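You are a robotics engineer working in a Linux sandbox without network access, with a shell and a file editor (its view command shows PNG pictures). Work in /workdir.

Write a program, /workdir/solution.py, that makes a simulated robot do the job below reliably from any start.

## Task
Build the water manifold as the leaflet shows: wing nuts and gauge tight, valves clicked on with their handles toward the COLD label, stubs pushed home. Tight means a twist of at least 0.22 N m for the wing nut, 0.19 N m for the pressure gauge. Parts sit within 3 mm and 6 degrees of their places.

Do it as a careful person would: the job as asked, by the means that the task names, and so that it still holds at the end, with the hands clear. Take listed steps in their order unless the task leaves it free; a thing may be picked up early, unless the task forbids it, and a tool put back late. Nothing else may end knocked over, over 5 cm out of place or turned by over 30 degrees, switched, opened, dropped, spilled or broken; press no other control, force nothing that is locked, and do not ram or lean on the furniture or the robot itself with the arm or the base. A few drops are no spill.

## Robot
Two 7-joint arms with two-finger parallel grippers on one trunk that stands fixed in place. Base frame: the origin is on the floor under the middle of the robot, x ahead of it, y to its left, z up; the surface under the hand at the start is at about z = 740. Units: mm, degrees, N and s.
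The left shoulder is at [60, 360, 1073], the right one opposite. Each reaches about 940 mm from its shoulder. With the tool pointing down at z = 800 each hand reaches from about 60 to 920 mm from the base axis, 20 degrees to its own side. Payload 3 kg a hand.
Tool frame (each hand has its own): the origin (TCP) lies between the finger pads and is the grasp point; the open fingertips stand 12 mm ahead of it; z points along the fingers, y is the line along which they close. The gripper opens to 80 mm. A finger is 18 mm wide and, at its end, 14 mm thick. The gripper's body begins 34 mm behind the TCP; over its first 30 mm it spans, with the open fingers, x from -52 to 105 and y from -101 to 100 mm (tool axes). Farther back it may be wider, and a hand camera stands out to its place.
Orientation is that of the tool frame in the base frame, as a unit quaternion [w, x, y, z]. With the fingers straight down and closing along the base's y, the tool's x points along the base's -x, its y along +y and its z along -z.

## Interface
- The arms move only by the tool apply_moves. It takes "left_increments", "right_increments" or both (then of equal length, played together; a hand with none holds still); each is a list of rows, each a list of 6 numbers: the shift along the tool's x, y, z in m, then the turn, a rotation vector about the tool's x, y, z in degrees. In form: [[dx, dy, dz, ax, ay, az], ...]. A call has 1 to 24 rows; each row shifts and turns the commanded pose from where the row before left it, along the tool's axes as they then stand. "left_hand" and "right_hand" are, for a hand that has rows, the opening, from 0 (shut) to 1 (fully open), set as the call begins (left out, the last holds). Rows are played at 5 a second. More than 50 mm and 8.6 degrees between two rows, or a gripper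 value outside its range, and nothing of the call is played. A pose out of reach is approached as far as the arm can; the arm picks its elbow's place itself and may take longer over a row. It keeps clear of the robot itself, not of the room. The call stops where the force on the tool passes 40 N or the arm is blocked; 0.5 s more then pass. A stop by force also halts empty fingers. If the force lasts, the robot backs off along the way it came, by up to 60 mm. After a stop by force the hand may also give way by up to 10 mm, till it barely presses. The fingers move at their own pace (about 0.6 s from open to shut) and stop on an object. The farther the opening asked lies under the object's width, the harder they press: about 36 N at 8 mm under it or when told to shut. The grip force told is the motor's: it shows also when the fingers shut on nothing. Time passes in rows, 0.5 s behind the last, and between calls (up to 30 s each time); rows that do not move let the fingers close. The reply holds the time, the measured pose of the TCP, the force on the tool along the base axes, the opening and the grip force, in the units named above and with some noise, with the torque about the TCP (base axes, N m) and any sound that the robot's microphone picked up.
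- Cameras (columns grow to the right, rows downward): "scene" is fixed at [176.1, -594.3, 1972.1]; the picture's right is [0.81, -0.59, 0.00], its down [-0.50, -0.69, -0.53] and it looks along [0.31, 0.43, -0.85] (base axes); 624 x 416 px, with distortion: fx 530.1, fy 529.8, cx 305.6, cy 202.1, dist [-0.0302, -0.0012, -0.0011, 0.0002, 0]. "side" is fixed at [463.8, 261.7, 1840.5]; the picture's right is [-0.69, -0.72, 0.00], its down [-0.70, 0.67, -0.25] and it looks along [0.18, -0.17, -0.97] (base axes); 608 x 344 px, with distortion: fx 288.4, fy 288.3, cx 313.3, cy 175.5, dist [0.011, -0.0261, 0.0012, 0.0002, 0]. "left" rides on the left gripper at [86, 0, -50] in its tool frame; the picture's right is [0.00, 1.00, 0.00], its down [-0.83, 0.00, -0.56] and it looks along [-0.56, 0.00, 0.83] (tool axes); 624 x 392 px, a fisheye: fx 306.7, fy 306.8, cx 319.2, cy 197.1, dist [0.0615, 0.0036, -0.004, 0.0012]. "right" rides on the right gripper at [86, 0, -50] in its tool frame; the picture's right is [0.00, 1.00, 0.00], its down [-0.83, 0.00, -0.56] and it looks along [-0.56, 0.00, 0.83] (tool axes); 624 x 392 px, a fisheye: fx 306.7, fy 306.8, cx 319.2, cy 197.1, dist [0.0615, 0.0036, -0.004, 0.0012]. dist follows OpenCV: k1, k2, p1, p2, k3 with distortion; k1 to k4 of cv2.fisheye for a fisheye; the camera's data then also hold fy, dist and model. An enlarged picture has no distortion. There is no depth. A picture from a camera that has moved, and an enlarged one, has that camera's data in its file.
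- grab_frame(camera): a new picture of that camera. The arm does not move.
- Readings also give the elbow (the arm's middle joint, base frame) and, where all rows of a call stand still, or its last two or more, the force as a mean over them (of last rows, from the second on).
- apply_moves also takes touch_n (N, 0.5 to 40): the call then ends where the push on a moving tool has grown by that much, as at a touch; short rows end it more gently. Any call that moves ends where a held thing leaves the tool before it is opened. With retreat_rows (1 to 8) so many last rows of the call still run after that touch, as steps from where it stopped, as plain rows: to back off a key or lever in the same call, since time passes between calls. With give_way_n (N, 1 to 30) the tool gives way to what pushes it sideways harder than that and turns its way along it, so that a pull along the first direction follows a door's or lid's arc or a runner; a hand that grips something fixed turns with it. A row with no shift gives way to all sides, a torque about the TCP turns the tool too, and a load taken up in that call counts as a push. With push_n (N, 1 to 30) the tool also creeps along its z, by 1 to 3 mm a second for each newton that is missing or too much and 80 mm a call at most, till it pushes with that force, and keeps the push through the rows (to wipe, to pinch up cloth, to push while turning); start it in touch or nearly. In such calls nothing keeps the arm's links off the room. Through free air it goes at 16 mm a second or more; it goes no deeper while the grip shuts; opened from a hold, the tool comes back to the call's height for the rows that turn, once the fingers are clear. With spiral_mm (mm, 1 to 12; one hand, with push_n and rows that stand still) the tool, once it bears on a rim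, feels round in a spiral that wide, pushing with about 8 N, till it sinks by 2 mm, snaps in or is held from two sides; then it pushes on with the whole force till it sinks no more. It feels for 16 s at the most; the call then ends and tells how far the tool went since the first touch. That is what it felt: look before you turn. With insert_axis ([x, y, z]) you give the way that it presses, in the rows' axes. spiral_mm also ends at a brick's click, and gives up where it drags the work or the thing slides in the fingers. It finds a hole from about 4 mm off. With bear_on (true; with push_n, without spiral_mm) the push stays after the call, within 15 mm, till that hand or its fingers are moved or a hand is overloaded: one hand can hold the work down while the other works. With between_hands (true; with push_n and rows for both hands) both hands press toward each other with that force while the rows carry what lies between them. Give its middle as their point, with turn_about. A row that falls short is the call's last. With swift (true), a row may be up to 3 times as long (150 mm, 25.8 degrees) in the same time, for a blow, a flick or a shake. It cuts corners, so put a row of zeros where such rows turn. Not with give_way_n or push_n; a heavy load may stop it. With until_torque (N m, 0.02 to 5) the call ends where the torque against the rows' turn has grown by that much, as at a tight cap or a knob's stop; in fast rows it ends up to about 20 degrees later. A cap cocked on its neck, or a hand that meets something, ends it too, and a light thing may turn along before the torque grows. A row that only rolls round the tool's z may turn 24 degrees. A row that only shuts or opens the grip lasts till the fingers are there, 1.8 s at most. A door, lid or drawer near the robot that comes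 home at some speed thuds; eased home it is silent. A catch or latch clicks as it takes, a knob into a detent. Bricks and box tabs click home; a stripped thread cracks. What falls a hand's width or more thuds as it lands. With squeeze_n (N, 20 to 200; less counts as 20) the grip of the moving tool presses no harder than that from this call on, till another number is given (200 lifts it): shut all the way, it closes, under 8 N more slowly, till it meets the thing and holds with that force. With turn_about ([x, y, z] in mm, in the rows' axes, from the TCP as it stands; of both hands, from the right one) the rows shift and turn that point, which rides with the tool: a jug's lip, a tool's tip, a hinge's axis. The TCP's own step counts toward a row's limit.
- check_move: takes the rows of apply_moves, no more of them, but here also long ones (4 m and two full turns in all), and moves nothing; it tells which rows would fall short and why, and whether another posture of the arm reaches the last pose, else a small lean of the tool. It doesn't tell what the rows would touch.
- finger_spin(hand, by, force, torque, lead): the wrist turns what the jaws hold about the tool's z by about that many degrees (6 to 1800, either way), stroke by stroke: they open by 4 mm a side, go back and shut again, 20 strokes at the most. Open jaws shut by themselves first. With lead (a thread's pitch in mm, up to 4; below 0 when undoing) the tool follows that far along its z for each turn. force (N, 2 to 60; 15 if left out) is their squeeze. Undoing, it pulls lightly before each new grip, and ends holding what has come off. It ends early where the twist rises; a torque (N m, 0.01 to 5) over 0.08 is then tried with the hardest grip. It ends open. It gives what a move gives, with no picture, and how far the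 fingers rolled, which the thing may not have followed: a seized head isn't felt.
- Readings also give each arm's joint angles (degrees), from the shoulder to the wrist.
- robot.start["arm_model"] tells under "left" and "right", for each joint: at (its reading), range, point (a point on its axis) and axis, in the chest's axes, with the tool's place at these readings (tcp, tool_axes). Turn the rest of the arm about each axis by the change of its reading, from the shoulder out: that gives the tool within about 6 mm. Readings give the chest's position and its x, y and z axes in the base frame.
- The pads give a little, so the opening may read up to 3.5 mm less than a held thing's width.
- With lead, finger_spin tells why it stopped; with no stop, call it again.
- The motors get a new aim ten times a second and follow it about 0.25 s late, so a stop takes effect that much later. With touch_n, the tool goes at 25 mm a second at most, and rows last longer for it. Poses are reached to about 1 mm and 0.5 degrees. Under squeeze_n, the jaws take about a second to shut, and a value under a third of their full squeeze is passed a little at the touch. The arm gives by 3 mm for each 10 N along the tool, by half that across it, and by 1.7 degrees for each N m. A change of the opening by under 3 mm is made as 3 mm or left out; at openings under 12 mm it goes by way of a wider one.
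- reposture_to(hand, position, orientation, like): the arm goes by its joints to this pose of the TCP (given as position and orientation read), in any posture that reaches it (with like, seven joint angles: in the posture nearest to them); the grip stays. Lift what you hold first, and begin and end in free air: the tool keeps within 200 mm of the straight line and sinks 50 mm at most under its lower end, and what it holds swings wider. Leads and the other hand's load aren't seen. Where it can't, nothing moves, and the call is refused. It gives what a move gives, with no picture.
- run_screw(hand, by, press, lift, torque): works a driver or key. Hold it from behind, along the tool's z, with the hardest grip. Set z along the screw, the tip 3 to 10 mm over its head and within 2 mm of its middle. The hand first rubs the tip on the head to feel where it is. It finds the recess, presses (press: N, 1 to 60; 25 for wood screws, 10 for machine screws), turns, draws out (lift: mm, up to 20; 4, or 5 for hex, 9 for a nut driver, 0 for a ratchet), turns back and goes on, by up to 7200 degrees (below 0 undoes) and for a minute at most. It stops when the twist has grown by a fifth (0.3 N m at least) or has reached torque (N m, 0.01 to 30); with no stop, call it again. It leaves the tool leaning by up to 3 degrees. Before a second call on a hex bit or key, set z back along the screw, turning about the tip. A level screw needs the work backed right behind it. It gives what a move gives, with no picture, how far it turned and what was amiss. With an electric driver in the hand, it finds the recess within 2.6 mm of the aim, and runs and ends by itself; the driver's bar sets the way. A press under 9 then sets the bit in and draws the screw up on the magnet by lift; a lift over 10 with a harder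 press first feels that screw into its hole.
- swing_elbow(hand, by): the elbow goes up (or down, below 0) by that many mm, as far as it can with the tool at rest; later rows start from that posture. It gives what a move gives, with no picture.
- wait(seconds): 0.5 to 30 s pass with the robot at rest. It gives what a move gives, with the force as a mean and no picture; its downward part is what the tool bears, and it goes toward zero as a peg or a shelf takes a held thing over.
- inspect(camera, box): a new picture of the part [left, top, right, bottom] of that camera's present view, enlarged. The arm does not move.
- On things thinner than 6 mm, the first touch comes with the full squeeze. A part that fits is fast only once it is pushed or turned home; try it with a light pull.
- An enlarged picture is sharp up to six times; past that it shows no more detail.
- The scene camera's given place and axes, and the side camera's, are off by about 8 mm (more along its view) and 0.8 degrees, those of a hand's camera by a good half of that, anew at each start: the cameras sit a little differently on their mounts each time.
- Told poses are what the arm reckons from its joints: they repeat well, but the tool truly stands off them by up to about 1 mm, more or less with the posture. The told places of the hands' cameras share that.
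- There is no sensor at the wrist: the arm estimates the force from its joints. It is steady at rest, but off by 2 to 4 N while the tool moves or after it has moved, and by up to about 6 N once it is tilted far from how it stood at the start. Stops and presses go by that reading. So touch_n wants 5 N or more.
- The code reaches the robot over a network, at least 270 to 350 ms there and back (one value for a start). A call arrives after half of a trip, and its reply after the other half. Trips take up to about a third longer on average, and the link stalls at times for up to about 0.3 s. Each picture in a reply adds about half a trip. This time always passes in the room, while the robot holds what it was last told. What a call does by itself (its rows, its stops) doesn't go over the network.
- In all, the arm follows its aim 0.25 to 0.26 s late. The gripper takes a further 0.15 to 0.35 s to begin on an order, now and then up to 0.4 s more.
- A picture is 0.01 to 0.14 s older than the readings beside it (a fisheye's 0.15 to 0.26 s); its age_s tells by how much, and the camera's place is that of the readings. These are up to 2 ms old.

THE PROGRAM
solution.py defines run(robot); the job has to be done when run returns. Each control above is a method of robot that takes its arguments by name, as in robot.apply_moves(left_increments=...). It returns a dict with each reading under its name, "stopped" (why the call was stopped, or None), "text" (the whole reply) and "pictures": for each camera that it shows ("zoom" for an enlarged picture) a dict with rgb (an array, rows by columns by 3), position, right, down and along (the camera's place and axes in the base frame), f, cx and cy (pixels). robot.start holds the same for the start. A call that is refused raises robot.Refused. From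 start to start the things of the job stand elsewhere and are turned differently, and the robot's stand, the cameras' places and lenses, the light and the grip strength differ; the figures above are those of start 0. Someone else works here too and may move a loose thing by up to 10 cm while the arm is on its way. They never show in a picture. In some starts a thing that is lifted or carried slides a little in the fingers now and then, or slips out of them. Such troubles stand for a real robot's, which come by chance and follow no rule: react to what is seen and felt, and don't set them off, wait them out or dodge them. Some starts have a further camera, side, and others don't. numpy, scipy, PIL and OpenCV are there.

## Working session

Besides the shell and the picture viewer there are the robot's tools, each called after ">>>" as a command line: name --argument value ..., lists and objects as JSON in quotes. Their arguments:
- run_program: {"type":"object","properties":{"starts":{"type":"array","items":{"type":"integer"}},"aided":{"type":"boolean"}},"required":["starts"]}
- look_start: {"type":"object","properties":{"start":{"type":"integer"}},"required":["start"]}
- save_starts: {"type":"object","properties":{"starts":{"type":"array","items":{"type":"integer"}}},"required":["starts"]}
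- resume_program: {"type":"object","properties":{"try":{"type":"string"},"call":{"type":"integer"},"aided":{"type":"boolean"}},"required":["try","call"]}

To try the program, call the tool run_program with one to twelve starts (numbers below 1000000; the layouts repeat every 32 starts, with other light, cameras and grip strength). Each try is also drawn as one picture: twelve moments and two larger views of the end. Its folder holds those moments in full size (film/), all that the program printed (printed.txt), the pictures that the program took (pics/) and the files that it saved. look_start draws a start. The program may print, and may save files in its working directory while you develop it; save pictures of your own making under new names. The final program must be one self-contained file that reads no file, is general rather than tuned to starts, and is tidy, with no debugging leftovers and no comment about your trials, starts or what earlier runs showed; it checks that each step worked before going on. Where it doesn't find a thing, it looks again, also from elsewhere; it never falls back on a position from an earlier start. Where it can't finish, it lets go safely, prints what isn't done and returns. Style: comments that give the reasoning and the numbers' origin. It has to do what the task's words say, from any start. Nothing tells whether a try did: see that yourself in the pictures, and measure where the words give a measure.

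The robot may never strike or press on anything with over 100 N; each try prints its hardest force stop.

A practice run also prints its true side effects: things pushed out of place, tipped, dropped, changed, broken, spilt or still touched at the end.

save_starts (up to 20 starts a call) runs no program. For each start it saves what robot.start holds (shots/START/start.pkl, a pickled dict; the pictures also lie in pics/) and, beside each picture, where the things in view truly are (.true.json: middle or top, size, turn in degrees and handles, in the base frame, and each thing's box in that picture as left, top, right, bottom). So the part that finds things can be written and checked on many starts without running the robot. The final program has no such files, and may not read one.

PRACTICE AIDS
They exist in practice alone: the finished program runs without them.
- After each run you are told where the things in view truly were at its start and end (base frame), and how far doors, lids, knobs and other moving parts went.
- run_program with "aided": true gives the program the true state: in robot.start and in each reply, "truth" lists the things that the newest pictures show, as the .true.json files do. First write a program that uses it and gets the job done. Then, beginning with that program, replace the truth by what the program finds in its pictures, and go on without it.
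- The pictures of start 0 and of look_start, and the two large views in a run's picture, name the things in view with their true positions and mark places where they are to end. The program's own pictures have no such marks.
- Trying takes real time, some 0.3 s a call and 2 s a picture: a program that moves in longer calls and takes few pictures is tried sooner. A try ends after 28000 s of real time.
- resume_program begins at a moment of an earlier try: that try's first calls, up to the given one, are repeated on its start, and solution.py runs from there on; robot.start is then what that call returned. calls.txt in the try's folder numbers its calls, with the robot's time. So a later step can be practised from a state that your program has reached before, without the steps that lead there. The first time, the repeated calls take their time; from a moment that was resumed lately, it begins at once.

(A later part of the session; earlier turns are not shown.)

```bash
cd /workdir; cat src/g_kin.py src/h_arm.py src/i_plan.py
```

```text
# ---------------------------------------------------------------------------------------------
# Reach
# ---------------------------------------------------------------------------------------------

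def roll_of(T):
    """The turn about the vertical that, with the least possible lean added, gives a tool's pose."""
    x, y = T[..., :3, 0], T[..., :3, 1]
    return np.degrees(np.arctan2(-x[..., 1] - y[..., 0], y[..., 1] - x[..., 0]))


def lean_of(T):
    return np.degrees(np.arccos(np.clip(-T[..., 2, 2], -1, 1)))


class Reach:
    """What one arm can reach with its elbow up. The measures are taken from the arm's model: two
    links, whose joints' axes are cranked against them, and a wrist behind and beside the TCP."""
    UPPER, FORE, CRANKS, BEHIND, BESIDE = 326.6, 392.8, np.radians([14.6, 12.1]), 207, 88

    def __init__(self, start, hand):
        model = start['arm_model'][hand]
        self.side = 1 if hand == 'left' else -1
        self.shoulder = start['chest position'] + np.array(model['point'][0]) @ start['chest axes']
        self.lo, self.hi = np.transpose(model['range'])
        self.middle = (self.lo[6] + self.hi[6]) / 2

    def stretch(self, tools, rise=0):
        """The least distance from the shoulder to the wrist, with the tool raised by rise mm."""
        gap, z = tools[..., :3, 3] + rise * UP - self.shoulder, tools[..., :3, 2]
        along = dot(gap, z)
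        return np.hypot(np.sqrt(dot(gap, gap) - along ** 2) - self.BESIDE, along - self.BEHIND)

    def spans(self, tools):
        """Whether the elbow has play both ways at these poses, and where the hand comes from above."""
        low, high = self.stretch(tools), self.stretch(tools, 110)
        return (np.minimum(low, high) > 245) & (low < 712) & (high < 715)

    def middle_roll(self, points):
        """The tool's roll at which the last joint is about in mid-range."""
        return heading(points - self.shoulder) + self.side * self.middle

    def winding(self, tools):
        """How far the tool is rolled from there."""
        return wrap(roll_of(tools) - self.middle_roll(tools[..., :3, 3]))

    def posture(self, tools):
        """The places of elbow and wrist, the wrist's bend and the last joint's angle. The wrist lies
        on that side of the tool from which the forearm comes; a few rounds settle which that is."""
        z = tools[..., :3, 2]
        crosswise = lambda v: v - dot(v, z)[..., None] * z
        root = tools[..., :3, 3] - self.BEHIND * z - self.shoulder
        out = unit(crosswise(root * [1, 1, 0]))
        corner = lambda a, b, d: np.arccos(np.clip((a * a + d * d - b * b) / (2 * a * d), -1, 1))
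        for _ in range(5):
            wrist = root - self.BESIDE * out
            d, level = norm(wrist), unit(wrist * [1, 1, 0])
            toward = lambda slope: np.sin(slope)[..., None] * level + np.cos(slope)[..., None] * UP
            slope = np.arccos(wrist[..., 2] / d)
            forearm = toward(slope + corner(self.FORE, self.UPPER, d) + self.CRANKS[1])
            out = unit(crosswise(forearm) + 0.15 * out)
        elbow = self.UPPER * toward(slope - corner(self.UPPER, self.FORE, d))
        bend = np.degrees(np.arctan2(dot(forearm, out), dot(forearm, z)))
        last = self.side * np.degrees(np.arctan2(-dot(out, tools[..., :3, 1]), -dot(out, tools[..., :3, 0])))
        rough = self.middle + self.side * self.winding(tools)
        # Where the tool leans out past the forearm, the wrist is bent the other way.
        miss = wrap(last - rough)
        return elbow + self.shoulder, wrist + self.shoulder, np.where(np.abs(miss) < 70, bend, -bend), rough + miss

    def strain(self, tools, relief):
        """How awkward the tool poses are, endless where they cannot be had. The arm picks its own
        elbow, so the last joint keeps a reserve; with a straight wrist its angle is anyone's guess."""
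        costs, near = np.full(tools.shape[:-2], np.inf), self.spans(tools)
        tools = tools[near]
        elbow, wrist, bend, last = self.posture(tools)
        reserve, stretch = np.minimum(last - self.lo[6], self.hi[6] - last), norm(wrist - self.shoulder)
        links = np.stack([wrist, apply(tools, [0, 0, -self.BEHIND]), (2 * wrist + elbow) / 3, (wrist + 2 * elbow) / 3], 1)
        # The links are up to 65 mm thick from their axes; the trunk stands about the base's axis.
        clear = (relief.above(links, 60) > 70) & (norm(links[..., :2]).min(1) > 230)
        cost = (2 * ramp(reserve, 50, 20) ** 2 + 2 * ramp(bend, 25, 5) ** 2
                + 3 * ramp(stretch, 660, 712) ** 2 + 3 * ramp(stretch, 340, 260) ** 2)
        costs[near] = np.where(clear & (reserve > 20) & (bend > 5) & (stretch < 712), cost, np.inf)
        return costs


# ---------------------------------------------------------------------------------------------
# One arm, its gripper and its camera
# ---------------------------------------------------------------------------------------------

def finger_corners(opening):
    """Both fingers as boxes in the tool frame: the tip and the thicker root."""
    h = opening / 2
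    return [corners * [1, side, 1] for side in (1, -1)
            for corners in (box(9, (h, h + 14), (-5, 12)), box(10.5, (h + 1, h + 26), (-34, -5)))]


def rolls(degrees, stride=22.5, sink=0):
    """Rows that turn the tool about its own z, while it goes on along it by sink mm."""
    n = int(np.ceil(abs(degrees) / stride))
    return [[0, 0, sink / n / 1000, 0, 0, degrees / n] for _ in range(n)]


class Arm:
    PARKED = [-10, -23, -18, 145, -8, 58, -23]      # the joints at the parking place, with the elbow up

    def __init__(self, robot, name):
        self.robot, self.name = robot, name
        self.reach = Reach(robot.start, name)
        self.lens = robot.start['pictures'][name]
        self.mount, self.wood = np.eye(4), None     # its camera's true place, and how it sees the bench
        self.park = shift(420, 560 * self.reach.side, 1050) @ DOWN
        self.load = self.hold = None                # the thing it holds, and the tool's pose in that thing
        self.clicked = False
        self.read(robot.start)
        self.aim = self.T                           # the commanded pose, from which rows start

    def read(self, reply):
        own = lambda key: np.array(reply[f'{self.name}_{key}'], float)
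        self.T = pose(Rot.from_quat(np.roll(own('orientation'), -1)).as_matrix(), own('position'))
        self.opening, self.twist, self.joints = own('opening'), own('ft_torque')[2], own('joint angles')
        self.stopped = reply['stopped'] or 'out of reach' in reply['text']
        self.clicked |= any(sound in reply['text'] for sound in ('click', 'snap'))

    def rows(self, path, stride=45, start=None):
        """Rows through the poses of path; a pose given twice makes a pause."""
        rows, T = [], self.aim if start is None else start
        for goal in path:
            step = offset(T, goal)
            n = int(np.ceil(max(norm(step[:3]) / stride, np.degrees(norm(step[3:])) / 8.4, 1)))
            poses = nudge(T, np.arange(n + 1)[:, None] / n * step)
            local = offset(np.eye(4), inv(poses[:-1]) @ poses[1:])
            rows += np.c_[local[:, :3] / 1000, np.degrees(local[:, 3:])].tolist()
            T = goal
        return rows

    def play(self, rows, opening=None, **options):
        """Plays the rows; False if they were cut short."""
        if opening is not None:
            options[f'{self.name}_hand'] = float(np.clip(opening / 80, 0, 1))
        for i in range(0, len(rows), 24):
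            self.read(self.robot.apply_moves(**{f'{self.name}_increments': rows[i:i + 24]}, **options))
            for row in np.array(rows[i:i + 24]):
                self.aim = self.aim @ nudge(np.eye(4), np.r_[1000 * row[:3], np.radians(row[3:])])
            if self.stopped or 'push_n' in options:
                self.aim = self.T
            if self.stopped:
                return False
        return True

    def move(self, *path, stride=45, **options):
        return self.play(self.rows(path, stride), **options)

    def rest(self, rows=1, **options):
        return self.play([[0.0] * 6] * rows, **options)

    def descend(self, goal, gentle, touch=8, **options):
        """Lines up over goal and comes straight down to it, unless it touches something. The last
        gentle mm go at 10 mm/s, so that the late stop adds only a few newtons."""
        height = self.aim[2, 3] - goal[2, 3]
        over, near = shift(z=height) @ goal, shift(z=min(height, gentle)) @ goal
        rows = self.rows([self.aim] * ('opening' in options) + [over, near]) + self.rows([goal], 2, near)
        return self.play(rows, touch_n=touch, **options)

    def unwind(self):
        """At the parking place: undoes the sideways drift that the elbow gathers over many moves."""
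        if np.abs(self.joints - self.PARKED).max() > 12:
            orientation = np.roll(Rot.from_matrix(self.park[:3, :3]).as_quat(), 1)
            with contextlib.suppress(self.robot.Refused):
                self.read(self.robot.reposture_to(hand=self.name, position=self.park[:3, 3].tolist(),
                                                  orientation=orientation.tolist(), like=self.PARKED))
                self.aim = self.T

    def way(self, A, B):
        """The cost of travel between poses, about a third of the seconds that it takes."""
        roll = np.abs(self.reach.winding(B) - self.reach.winding(A))
        return norm(B[..., :3, 3] - A[..., :3, 3]) / 700 + roll / 130

    def line(self, A, B):
        """Poses from A to B. Roll and lean change evenly as seen from the shoulder, so that the
        joints stay between their values at the ends; the line bends only to keep off the shoulder."""
        ends = np.array([A, B])
        facing = lambda points: turn('z', self.reach.middle_roll(points))
        outward = lambda points: (points - self.reach.shoulder) * [1, 1, 0]
        own = inv(facing(ends[:, :3, 3])) @ ends
        values = np.c_[ends[:, :3, 3], offset(turn('z', roll_of(own)) @ DOWN, own)[:, 3:], roll_of(own)]
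        nearest = min(480, *norm(outward(ends[:, :3, 3])))
        for n in range(1, 80):
            p, lean, roll = np.split(np.linspace(*values, n + 1), [3, 6], 1)
            p = p + unit(outward(p)) * np.maximum(nearest - norm(outward(p)), 0)[:, None]
            poses = pose(p=p) @ facing(p) @ nudge(turn('z', roll[:, 0]) @ DOWN, np.c_[0 * p, lean])
            steps = offset(poses[:-1], poses[1:])
            if norm(steps[:, :3]).max() < 38 and np.degrees(norm(steps[:, 3:])).max() < 8.3:
                break
        return poses

    def picture(self, point=None, radius=1000):
        """An enlarged picture of a ball in the room, or else of all that the camera sees."""
        size = np.array(self.lens['rgb'].shape[1::-1])
        local = UP if point is None else apply(inv(self.T @ CAMERA), point)
        # In a fisheye, pixels go with angles. Below 52 px the enlargement shows nothing more.
        middle = unit(local[:2]) * np.radians(angle(local, UP)) * self.lens['f']
        half = np.clip(np.arctan(radius / norm(local)) * self.lens['f'], 52, size[1] / 2 - 2)
        middle = np.clip(middle + [self.lens['cx'], self.lens['cy']], half, size - half)
        frame = np.r_[middle - half, middle + half].astype(int).tolist()
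        view = View(self.robot.inspect(camera=self.name, box=frame)['pictures']['zoom'], self)
        # The pose that comes with a picture is steadier than the readings.
        self.aim = view.tool
        return view


# ---------------------------------------------------------------------------------------------
# Room to move. The hand comes to everything from straight above, so a map of heights is enough.
# ---------------------------------------------------------------------------------------------

def lattice(corners, spacing):
    """Points on the faces of a box."""
    low, high = corners.min(0), corners.max(0)
    axes = [np.linspace(a, b, int(np.ceil((b - a) / spacing)) + 1) for a, b in zip(low, high)]
    points = np.array(list(itertools.product(*axes)))
    return points[((points == low) | (points == high)).any(1)]


@functools.cache
def finger_points(opening):
    return np.vstack([lattice(corners, 5 if corners[:, 2].max() > 0 else 10)
                      for corners in finger_corners(opening)])


# The gripper's body, its plug, its camera with the stalk, and the last link, as the pictures show them.
BODY = np.vstack([lattice(box(20, 102, (-64, -34)), 15), lattice(box(31, 102, (-100, -64)), 26),
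                  lattice(box((-52, -30), 16, (-83, -48)), 20), lattice(box((80, 106), 14, (-78, -49)), 15),
                  lattice(box((30, 80), 10, (-100, -70)), 25), lathe((48, -112), (50, -150), sides=12)])
BODY_CORNERS = np.vstack([lattice(box(20, 102, (-34, -34)), 52), box(31, 102, (-100, -100))[::2],
                          [[106, 0, -49], [-52, 0, -48]]])


class Relief:
    """The height of things over the bench on a 2 mm grid."""
    STEP, LOW, SIZE = 2, np.array([150, -850]), np.array([600, 850])

    def __init__(self, things, under=None):
        heights = np.full(self.SIZE, TABLE, np.float32) if under is None else under.grown[0].copy()
        for thing in things:
            for hull in thing.shape.hulls:
                self._raise(heights, hull, thing.T)
        self.grown = {0: heights}

    def _raise(self, heights, hull, T):
        corners = apply(T, hull.points)
        (i, j), (k, m) = self.cells(corners.min(0)), self.cells(corners.max(0)) + 1
        x, y = np.meshgrid(np.arange(i, k), np.arange(j, m), indexing='ij')
        planes = np.unique(hull.equations.round(4), axis=0) @ inv(T)
        # Along each vertical, the piece lies under all its upper faces and over all its lower ones.
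        room = -(np.stack([x, y], -1) * self.STEP + self.LOW) @ planes[:, :2].T - planes[:, 3] + 0.3
        bound = room / np.where(np.abs(planes[:, 2]) < 1e-4, 1e-4, planes[:, 2])
        upper = planes[:, 2] > -1e-4
        top, bottom = bound[..., upper].min(-1), bound[..., ~upper].max(-1)
        heights[i:k, j:m] = np.maximum(heights[i:k, j:m], np.where(top >= bottom, top, 0))

    def cells(self, points):
        return np.clip((points[..., :2] - self.LOW) / self.STEP, 0, self.SIZE - 1).round().astype(int)

    def height(self, points, margin):
        """The greatest height within margin mm of the points."""
        if margin not in self.grown:
            shape = cv2.MORPH_ELLIPSE if margin < 20 else cv2.MORPH_RECT
            disc = cv2.getStructuringElement(shape, (2 * margin // self.STEP + 1,) * 2)
            self.grown[margin] = cv2.dilate(self.grown[0], disc)
        cells = self.cells(points)
        return self.grown[margin][cells[..., 0], cells[..., 1]]

    def above(self, points, margin):
        """By how much the lowest of each set of points clears it."""
        return (points[..., 2] - self.height(points, margin)).min(-1)


# ---------------------------------------------------------------------------------------------
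# Choosing how to hold a thing, and where to take it
# ---------------------------------------------------------------------------------------------

MOST_LEAN = 58  # beyond this the gripper's body meets the bench
HOME = shift(600, 0, TABLE)


class Holds:
    """Ways to hold one thing: the tool's poses in the room and in the thing's frame, the widths
    between the fingers, how far they open for it, and the costs."""

    def __init__(self, picks, tools, widths, openings, costs):
        self.picks, self.tools, self.widths, self.openings, self.costs = picks, tools, widths, openings, costs

    def __getitem__(self, index):
        return Holds(*(values[index] for values in vars(self).values()))

    def __len__(self):
        return len(self.costs)

    def charged(self, costs):
        """With these costs added, the cheapest first, and without the impossible ones."""
        costs = self.costs + costs
        order = np.argsort(costs, kind='stable')[:np.isfinite(costs).sum()]
        return Holds(self.picks, self.tools, self.widths, self.openings, costs)[order]

    def unique(self):
        """Of the picks that leave the thing alike in the hand, the cheapest."""
        keys = (self.tools[:, :3] * [20, 20, 20, 0.5] + 0.3).round().reshape(-1, 12) + 0
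        return self[np.sort(np.unique(keys, axis=0, return_index=True)[1])]

    def fitting(self, kind, T, lean, slip=0):
        """Those with which the thing can be put down at T, were it alone on the bench. A push may
        make the pads slip, so the fingers can ask for some room below."""
        leans = lean_of(T @ self.tools)
        holds = self.charged(np.where(leans < lean, (leans / 35) ** 2, np.inf))
        return holds.charged(crowding(shift(z=-slip) @ T @ holds.tools, holds.openings, Relief([Thing(kind, T)])))


def finger_room(tools, openings, relief, margin=2):
    room = np.zeros(len(tools))
    for opening in np.unique(openings):
        chosen = np.broadcast_to(openings == opening, room.shape)
        room[chosen] = relief.above(apply(tools[chosen], finger_points(opening)), margin)
    return room


def crowding(tools, openings, relief):
    """The cost of poses for the lack of room about them; endless where the hand would touch."""
    body = apply(tools, BODY)
    fits = (finger_room(tools, openings, relief) > 0.9) & (relief.above(body, 6) > 3)
    return np.where(fits, 2 * ramp(relief.above(body, 16), 20, 0), np.inf)


def holds_on(thing, around, slews=(0,)):
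    """The holds that a thing offers where it lies, among the things of the relief around, with the
    fingers askew by these angles."""
    kind, relief = thing.kind, Relief([thing], around)
    picks, lies, values = [np.zeros((0, 4, 4))], [np.zeros((0, 4, 4))], []
    for pinch, slew in itertools.product(kind.pinches, slews):
        frame = thing.T @ pinch.frame
        upright = abs(frame[2, 2]) > 0.97
        swings = shift(*frame[:3, 3]) @ turn('z', [slew / 2, slew]) @ shift(*-frame[:3, 3])
        if slew and (not pinch.aligns or upright and pinch.sides is ROUND
                     or around.above(apply(swings @ thing.T, thing.shape.skin[:200]), 0).min() < -4):
            continue
        if pinch.sides is ROUND and not upright:
            frame = frame @ turn('z', heading(frame[2, :3]))        # so that one way to close is level
        frames = swings[1] @ frame @ turn('z', pinch.sides)
        poses = (frames[np.abs(frames[:, 2, 1]) < 0.45, None] @ turn('y', range(0, 360, 5))).reshape(-1, 4, 4)
        poses = poses[lean_of(poses) < MOST_LEAN]
        # Askew, the 18 mm wide fingers have to open further.
        opening = min((pinch.opening + 18 * abs(np.sin(np.radians(slew)))) / np.cos(np.radians(slew)), 80)
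        picks.append(poses)
        lies.append(np.broadcast_to(swings[1] @ thing.T, poses.shape))
        values += [(pinch.width, opening, pinch.cost + abs(slew) / 25)] * len(poses)
    picks, lies, (widths, openings, costs) = np.vstack(picks), np.vstack(lies), np.reshape(values, (-1, 3)).T
    # To clear what lies below, the hand may stay higher as long as the pads still cover the pinch.
    lift = np.maximum(2 - finger_room(picks, openings, relief), 0)
    covered = (lift * np.abs(picks[:, 2, 0]) < 6.5) & (lift * -picks[:, 2, 2] < 9)
    picks = shift(z=lift) @ picks
    holds = Holds(picks, inv(lies) @ picks, widths, openings, costs + lift / 6)[covered]
    holds = holds.charged(crowding(holds.picks, holds.openings, relief) + (lean_of(holds.picks) / 40) ** 2
                          + (finger_room(holds.picks, holds.openings, around, 6) < 0) + 8 * np.abs(holds.picks[:, 2, 1]))
    # A thing counts as turned in any way in which it looks the same; a round one with its y across the jaws.
    if kind.round:
        holds.tools = turn('z', 90 - heading(holds.tools[:, :3, 1])) @ holds.tools
    twins = turn('z', [0, 180]) if kind.round else kind.twins
    k, twin = np.indices((len(holds), len(twins))).reshape(2, -1)
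    holds = holds[k]
    holds.tools = twins[twin] @ holds.tools
    return holds


@functools.cache
def bare_holds(kind, rest):
    return holds_on(Thing(kind, HOME @ kind.puts[rest]), Relief([])).unique()


class Move:
    """One arm takes a thing at the pose pick, and brings it to end: into its seat, or else onto the bench."""

    def __init__(self, arm, thing, hold, end, seat, cost):
        self.arm, self.thing, self.end, self.seat, self.cost = arm, thing, end, seat, cost
        self.pick, self.hold, self.width, self.opening = hold.picks, hold.tools, hold.widths, hold.openings


class Planner:
    """Plans for one thing, with all else staying as it is. Where no single move seats it, it is set
    down and taken anew; what each pose on the bench is worth is worked out backward from the seat."""
    PAIRS = 20000       # of a hold and a pose, the most that are weighed at a time
    # How often it is set down, and how far askew the fingers may come at first; the surest way first.
    WAYS = [(0, [0]), (1, [0]), (2, [0]), (1, [25, -25, 50, -50]), (2, [25, -25, 50, -50])]

    def __init__(self, scene, arms, thing, seat=None):
        self.scene, self.arms, self.thing, self.kind, self.seat = scene, arms, thing, thing.kind, seat
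        self.around = Relief(scene.without(thing))
        self.goal = scene.board.T @ seat.place if seat else thing.T
        self.places, self.worth = functools.cache(self._places), functools.cache(self._worth)

    def plan(self, ways=WAYS, step=np.eye(4)):
        """The first move of the best plan, in the first of these ways that will do; if asked, for
        the thing after a step along the bench."""
        for stops, slews in ways:
            holds, moves = holds_on(Thing(self.kind, step @ self.thing.T), self.around, slews), []
            for failed in self.scene.failed:
                holds = holds.charged(3 * (norm((holds.picks - failed)[:, :3] * [30, 30, 30, 1]).max(1) < 12))
            for arm in self.arms:
                own = holds.charged(arm.reach.strain(holds.picks, self.around) + arm.way(arm.aim, holds.picks))
                for options in self.onward(arm, own.unique(), stops, self.kind.puts) if len(own) else []:
                    moves += self.best(arm, *options, None if stops else self.seat)
            if moves:
                return min(moves, key=lambda move: move.cost)

    def aside(self, arm):
        """A pose on the bench for the thing as it is held."""
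        holds = Holds(arm.aim[None], arm.hold[None], *np.full((3, 1), arm.opening + PLAY))
        moves = [move for rest in range(len(self.kind.puts))
                 for move in self.best(arm, *self.onto_bench(arm, holds, rest, self.places(rest)[1]), None)]
        return min(moves, key=lambda move: move.cost).end if moves else None

    def drag(self):
        """Where the thing cannot be taken as it lies: an arm, the pose at which its shut fingers bear on
        the thing, and a short step along the bench after which it can be."""
        thing, relief = self.thing, Relief([self.thing], self.around)
        # The fingers lean, so that they bear with an edge and give sideways.
        tools = np.vstack([turn('z', ROUND) @ turn('y', lean) @ DOWN @ shift(-9 * np.sign(lean), 0, -12)
                           for lean in (25, -25, 12, -12, 40, -40)])
        tools = shift(*thing.middle) @ tools
        tools = shift(z=-Relief([thing]).above(apply(tools, finger_points(0)), 0)) @ tools
        outline = apply(thing.T, thing.shape.skin[:150])
        ways = sorted(apply(turn('z', range(0, 360, 20)), [1, 0, 0]), key=lambda way: way @ (thing.middle - HOME[:3, 3]))
        for length, way in itertools.product((30, 60, 100), ways):
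            path, step = outline + np.linspace(10, length + 8, 12)[:, None, None] * way, shift(*length * way)
            if self.around.height(path, 2).max() > TABLE or not self.scene.bench(*path[-1].T[:2], 20).all():
                continue
            costs = np.array([sum(arm.reach.strain(poses, relief) + crowding(shift(z=2) @ poses, 0, self.around)
                                  for poses in (tools, step @ tools)) + np.abs(lean_of(tools) - 25) / 10
                              for arm in self.arms])
            if np.isfinite(costs.min()) and self.plan(step=step):
                arm, k = np.unravel_index(costs.argmin(), costs.shape)
                return self.arms[arm], thing, tools[k], step

    def best(self, arm, holds, ends, costs, seat):
        """The best move among these pairs of a pose and a hold, in a list, after a closer look at the room."""
        costs = costs + holds.costs + arm.way(holds.picks, ends[:, None] @ holds.tools)
        e, k = np.unravel_index(np.argsort(costs, None)[:min(200, np.isfinite(costs).sum())], costs.shape)
        costs = costs[e, k] + crowding(ends[e] @ holds.tools[k], holds.openings[k], self.around)
        return [Move(arm, self.thing, holds[k[i]], ends[e[i]], seat, costs[i])
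                for i in np.argsort(costs)[:1] if np.isfinite(costs[i])]

    def onward(self, arm, holds, stops, puts):
        """For each way in which the held thing can be put down next: the holds that allow it, the
        thing's poses there, and for each pair of these the cost from there to the end."""
        if not stops:
            return [self.into_seat(arm, holds)]
        return [self.onto_bench(arm, holds, rest, self.worth(rest, stops - 1)) for rest in range(len(puts))]

    def into_seat(self, arm, holds):
        seat, ends = self.seat, self.goal @ turn('z', self.seat.turns)
        holds = holds.fitting(self.kind, self.goal, seat.lean, seat.slip)[:self.PAIRS // 4 // len(ends)]
        tools = ends[:, None] @ holds.tools
        costs = arm.reach.strain(tools, self.around) + seat.blindness(self.scene.board, tools)
        able = np.isfinite(costs)
        tools, openings = tools[able], np.broadcast_to(holds.openings, able.shape)[able]
        # The camera has to see the place where the part goes in.
        mouth = apply(self.goal, [0, 0, seat.depth + 4])
        eyes = apply(shift(z=seat.depth + 10) @ tools, CAMERA[:3, 3])
        sight = mouth + np.linspace(0.25, 1, 20)[:, None] * (eyes[:, None] - mouth)
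        costs[able] += (crowding(shift(z=-seat.slip) @ tools, openings, self.around)
                        + (finger_room(tools, openings, self.around, 6) < 0) + 2 * (self.around.above(sight, 6) < 0))
        return holds, ends, costs

    def onto_bench(self, arm, holds, rest, worth):
        able = np.isfinite(worth)
        ends = self.places(rest)[0][able] @ HOME @ self.kind.puts[rest]
        holds = holds.fitting(self.kind, HOME @ self.kind.puts[rest], MOST_LEAN)[:self.PAIRS // max(len(ends), 1)]
        return holds, ends, worth[able, None] + self.effort(arm, ends[:, None] @ holds.tools)

    def effort(self, arm, tools):
        """The arm's strain, with a rough look at the room for its hand."""
        costs = arm.reach.strain(tools, self.around)
        able = np.isfinite(costs)
        costs[able] += np.where(self.around.above(apply(tools[able], BODY_CORNERS), 26) > 0, 0, np.inf)
        return costs

    def _worth(self, rest, stops):
        """For each of the places, the least cost of seating the thing from there."""
        places, detours = self.places(rest)
        worth = np.full(detours.shape, np.inf)
        for arm in self.arms:
            for holds, _, costs in self.onward(arm, bare_holds(self.kind, rest), stops, self.kind.rests):
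                holds = holds.charged(costs.min(0, initial=np.inf))[:self.PAIRS // max(detours.size, 1)]
                if len(holds):
                    costs = holds.costs + self.effort(arm, places[:, :, None] @ holds.picks)
                    best = holds[costs.argmin(2).ravel()]
                    room = crowding(places.reshape(-1, 4, 4) @ best.picks, best.openings, self.around)
                    worth = np.minimum(worth, costs.min(2) + room.reshape(worth.shape))
        if self.kind.round and abs(self.kind.puts[rest][2, 2]) > 0.99:
            worth[:] = worth.min(1, keepdims=True)
        return worth + detours + 4 * (rest >= len(self.kind.rests))

    def _places(self, rest):
        """Steps from HOME to bare places well apart from each other, in all turns; and what it costs
        to go by them, endless where the thing has no room."""
        points = np.array(list(itertools.product(range(380, 800, 15), range(-600, 601, 15), [TABLE])), float)
        points = points[self.scene.bench(*points.T[:2], 80) & (self.around.height(points, 50) <= TABLE)]
        # A roomy place is preferred, and one from which the thing has not had to be moved before.
        detour = ((norm((points - self.goal[:3, 3])[:, :2]) + norm((points - self.thing.middle)[:, :2])) / 500
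                  + (self.around.height(points, 70) > TABLE)
                  + sum(2 * (norm((points - place)[:, :2]) < 40) for place in self.thing.places))
        spots, left = [], detour.copy()
        while len(spots) < 12 and np.isfinite(left).any():
            spots.append(left.argmin())
            left[norm(points - points[spots[-1]]) < 60 + 5 * len(spots)] = np.inf
        places = pose(p=points[spots])[:, None] @ turn('z', range(0, 360, 20)) @ inv(HOME)
        outline = apply(places @ HOME @ self.kind.puts[rest], self.kind.shape.skin[:80])
        return places, np.where(self.around.height(outline, 30).max(2) <= TABLE, detour[spots, None], np.inf)
```

```bash
cd /workdir; cat src/z_dev.py tools/rec.py tools/ed.py tools/build.sh tools/lg.sh; ls runs; ls runs/031_start72 | head
```

```text
# ---- development logging (not part of the final program) ----
import pickle,re,time,traceback,os
np.set_printoptions(precision=1,suppress=True,linewidth=200)
CAP_SETBACKS,CAP_T,RESUME=3,2200,None
KINDS={k.name:k for k in [BOARD,LEAFLET,RACK,STRAP,NUT,GAUGE,PEG_BOARD,STAND,*MANIFOLD.values(),*VALVE.values(),*STUB.values()]}
def six(A,B): return offset(A,B)*[1,1,1,57.3,57.3,57.3]
class Abort(Exception): pass
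class Proxy:
    def __init__(s,r):
        s.r,s.start,s.Refused,s.n,s.t,s.rec,s.f=r,r.start,r.Refused,0,r.start['t'],[],open('log.txt','w');s.job=None;s.cpu=time.process_time()
    def log(s,*a): print(*a,file=s.f,flush=True)
    def __getattr__(s,name):
        def call(**k):
            cpu=time.process_time()-s.cpu;s.n+=1
            if s.t>CAP_T: raise Abort('time')
            r=getattr(s.r,name)(**k);s.t=r.get('t',s.t)
            if name=='inspect':
                s.log('#%d cpu %.1f pic %s %s'%(s.n,cpu,k['camera'],k['box']));s.rec.append((s.n,name,k,dump(s.job)))
            else:
                h=k.get('hand') or ('left' if 'left_increments' in k else 'right');rows=np.array(k.get(h+'_increments',[[0]*6]))
                odd=[p[:260] for p in r['text'].split('\n') if not re.match(r'(left|right)_|chest|t:|stops so far',p)]
                s.log(('#%d cpu %.1f t %.1f '+name*(name!='apply_moves')+'%s n%d d%.0f a%.0f')%(s.n,cpu,s.t,h[0],len(rows),1000*norm(rows[:,:3]).sum(),norm(rows[:,3:]).sum()),
                      {a.replace(h+'_',''):np.round(b,2).tolist() for a,b in k.items() if 'incr' not in a and a!='hand'} or '','p',np.array(r[h+'_position']),'F',np.array(r[h+'_wrist_force']),'Mz %.2f o %.1f'%(r[h+'_ft_torque'][2],r[h+'_opening']),
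                      'q',np.round(r[h+'_joint angles']).astype(int).tolist(),*odd)
                s.rec.append((s.n,name,k,{a:b for a,b in r.items() if a!='pictures'}))
            s.cpu=time.process_time();return r
        return call
def dump(J):
    th=J.scene.things;ix=lambda t:th.index(t) if t in th else None
    return dict(things=[(t.kind.name,t.T,t.give) for t in th],seats=[(ix(x.thing),x.fast) for x in sum(J.steps,[])],surveys=J.surveys,
                arms=[(a.mount,a.wood,a.aim,ix(a.load),a.hold,a.opening) for a in J.arms],bench=J.scene.bench and [c.cell_contents for c in J.scene.bench.__closure__ or []])
def restore(J,d):
    th=J.scene.things=[Thing(KINDS[n],T,g) for n,T,g in d['things']];J.surveys=d['surveys']
    for x,(i,fast) in zip(sum(J.steps,[]),d['seats']):
        x.fast=fast
        if i is not None: x.thing=th[i];J.scene.board.riders.append(th[i])
    for a,(a.mount,a.wood,a.aim,i,a.hold,a.opening) in zip(J.arms,d['arms']): a.load=None if i is None else th[i]
    if d['bench']:
        into,size=d['bench']
        J.scene.bench=lambda x,y,margin=0:(np.abs(apply(into,np.stack(np.broadcast_arrays(x,y,0),-1))[...,:2])<np.array(size)/2-margin).all(-1)
def run(robot):
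    global refined
    if 'arm_model' not in robot.start or not robot.start.get('pictures',{}).get('left'):
        st=pickle.load(open(f'/workdir/runs/{RESUME[0]}/start.pkl','rb'));robot.start={**st,**robot.start,'pictures':st['pictures']}
    pickle.dump(robot.start,open('start.pkl','wb'))
    R=Proxy(robot);J=R.job=Job(R);states={};quiet=[0];count=[0];brief=[]
    if RESUME and R.t>0: restore(J,pickle.load(open(f'/workdir/runs/{RESUME[0]}/rec.pkl','rb'))[1][RESUME[1]]);R.n=RESUME[1]
    plain=refined
    def refined(thing,views,others,reaches):
        T=thing.T;r=plain(thing,views,others,reaches)
        if not quiet[0]: R.log('      fit %s %s q %.2f e %.2f'%(thing.kind.name,reaches,r[0],edge_score(thing,views,others) if thing.kind is BOARD else 0),six(T@shift(*thing.shape.middle),thing.T@shift(*thing.shape.middle)))
        return r
    def name(a):
        if isinstance(a,Move): return '%s %s at %s lean %.0f/%.0f to %s %s cost %.1f'%(a.arm.name,a.thing.kind.name,a.thing.middle,lean_of(a.pick),lean_of(a.end@a.hold),a.end[:3,3],a.seat.name if a.seat else 'bench',a.cost)
        return getattr(a,'name','')
    def trace(m):
        f=getattr(J,m)
        def g(*a,**k):
            if m=='advance': states[R.n]=dump(J)
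            R.log('==',m,'@%d t %.0f'%(R.n,R.t),*[name(x) for x in a]);quiet[0]+=m=='survey'
            if m in('insert','set_down','drag','swivel','tighten','press','survey'): brief.append('%s@%.0f'%(m[:3],R.t))
            try: return f(*a,**k)
            except Setback as e:
                if not hasattr(e,'seen'):
                    e.seen=1;count[0]+=1;R.log('!! SETBACK',e);print('at call %d t %.0f'%(R.n,R.t),end=' ')
                    if count[0]>CAP_SETBACKS: raise Abort(str(e))
                raise
            finally:
                quiet[0]-=m=='survey'
                if m=='survey':
                    for t in J.scene.things: R.log('   ',t.kind.name,t.middle,'tilt %.0f'%angle(t.T[:3,2],UP))
                    R.log('    missing',[k.name for k in J.scene.missing()],'mounts',[six(np.eye(4),x.mount) for x in J.arms])
        setattr(J,m,g)
    for m in('advance','survey','pick','set_down','drag','swivel','insert','press','push','tighten','free_hand','see_loose','see_seated','see_load','line_up'):
        if hasattr(J,m): trace(m)
    try: experiment(J,R) if 'experiment' in globals() else J.run()
    except Abort as e: print('ABORT',e)
    except Exception: traceback.print_exc(file=R.f);print(traceback.format_exc()[-600:])
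    pickle.dump((R.rec,states),open('rec.pkl','wb'))
    print('end t %.0f calls %d setbacks %d done %d/17'%(R.t,R.n,count[0],sum(x.done for x in sum(J.steps,[]))))
import sys;ARGS=sys.argv[1:];sys.argv=sys.argv[:1]
exec(open('/workdir/tools/fake.py').read())
_R={}
def rec(run):
    if run not in _R: _R[run]=pickle.load(open(f'/workdir/runs/{run}/rec.pkl','rb'))
    return _R[run]
def state(d):
    th=[Thing(KINDS[n],T,g) for n,T,g in d['things']];b=[t for t in th if t.kind is BOARD]
    for i,f in d['seats']:
        if i is not None: b[0].riders.append(th[i])
    return th
def shot(run,n):
    """view, things (as believed before), things (as believed at the next dump), index of the load"""
    R,S=rec(run);_,_,k,d=[r for r in R if r[0]==n][0];f=sorted(glob.glob(f'/workdir/runs/{run}/pics/*_zoom.png'),key=lambda f:int(f.split('/')[-1].split('_')[0]))[::-1][sum(r[1]=='inspect' and r[0]>n for r in R)][:-4]
    p=json.load(open(f+'.json'));p['rgb']=cv2.imread(f+'.png')[...,::-1].copy()
    a=A(k['camera']);m=d['arms'][k['camera']=='right'];a.mount,a.wood,_,a.load,a.hold,a.opening=m
    nxt=sorted([(r[0]-.5,r[3]) for r in R if r[1]=='inspect' and r[0]>n]+[(c,s) for c,s in S.items() if c>=n],key=lambda x:x[0])
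    return View(p,a),state(d),state(nxt[0][1]) if nxt else None
def pics(run,pat):
    """picture numbers whose following log lines match"""
    out=[];n=None;ctx=''
    for l in open(f'/workdir/runs/{run}/log.txt'):
        if l.startswith('==') and not l.startswith('== see_load'): ctx=l
        if l.startswith('#') and ' pic ' in l: n=int(l.split()[0][1:]);c=ctx
        elif n and l.startswith('      fit') and re.search(pat,c+l,re.S): out.append((n,c.split()[1],l.split('fit ')[1].split(' (')[0]));n=None
    return out
import re
def sub(f,a,b,n=1):
    f='/workdir/'+f;s=open(f).read();assert a in s,(f,a);open(f,'w').write(s.replace(a,b) if n==0 else s.replace(a,b,n))
def between(f,a,b,new):
    f='/workdir/'+f;s=open(f).read();i=s.index(a);j=s.index(b,i);open(f,'w').write(s[:i]+new+s[j:])
A,B,C,D,E,F,G,H,I,J,Z=['src/%s.py'%x for x in'a_geo b_shape c_parts d_vision e_things f_search g_kin h_arm i_plan j_job z_dev'.split()]
#!/bin/bash
# usage: build.sh OUT [extra files]
cd /workdir; out=$1; shift; cat $(ls src/[a-w]_*.py) "$@" > $out
#!/bin/bash
# lg.sh RUN FROM TO : condensed log
awk -v a=$2 -v b=$3 '/^#/{n=substr($1,2)+0} n>=a&&n<=b' /workdir/runs/$1/log.txt | sed -E "s/(left|right) joints allow a turn about the tool's z of: \[[^]]*\]//; s/stopped in row ([0-9]+) \((left|right) hand\): the /STOP\1 /; s/; the commanded pose.*//; s/ on the tool changed by as much as was asked| grew by the amount asked//; s/cpu 0\.[0-9] //; s/ e 0.00//; s/[{}']//g; s/ +/ /g; s/-0\. /0 /g; s/\. / /g" | grep -v "^== \(advance\|line_up\|see_load\|see_seated\)\| pic " | ( [ -z "$Q" ] && sed -E 's/ q \[[^]]*\]//' || cat ) | cut -c1-200
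002_start1
004_start2
005_start2
006_start2
007_start0
007_start1
007_start10
007_start11
007_start2
007_start3
007_start4
007_start5
007_start6
007_start7
007_start8
007_start9
008_start0
009_start0
010_start0
011_start0
012_start0
013_start0
014_start0
015_start0
016_start0
017_start0
018_start0
019_start0
020_start0
021_start0
022_start0
023_start0
024_start0
025_start44
025_start45
025_start46
025_start47
025_start48
025_start49
025_start50
025_start51
025_start52
025_start53
025_start54
025_start55
026_start56
026_start57
026_start58
026_start59
026_start60
026_start61
026_start62
026_start63
027_start0
027_start44
027_start45
027_start5
028_start0
028_start10
028_start18
028_start5
029_start0
030_start0
031_start72
031_start74
031_start84
031_start93
calls.txt
film
film.png
log.txt
pics
printed.txt
rec.pkl
solution.py
start.pkl
```

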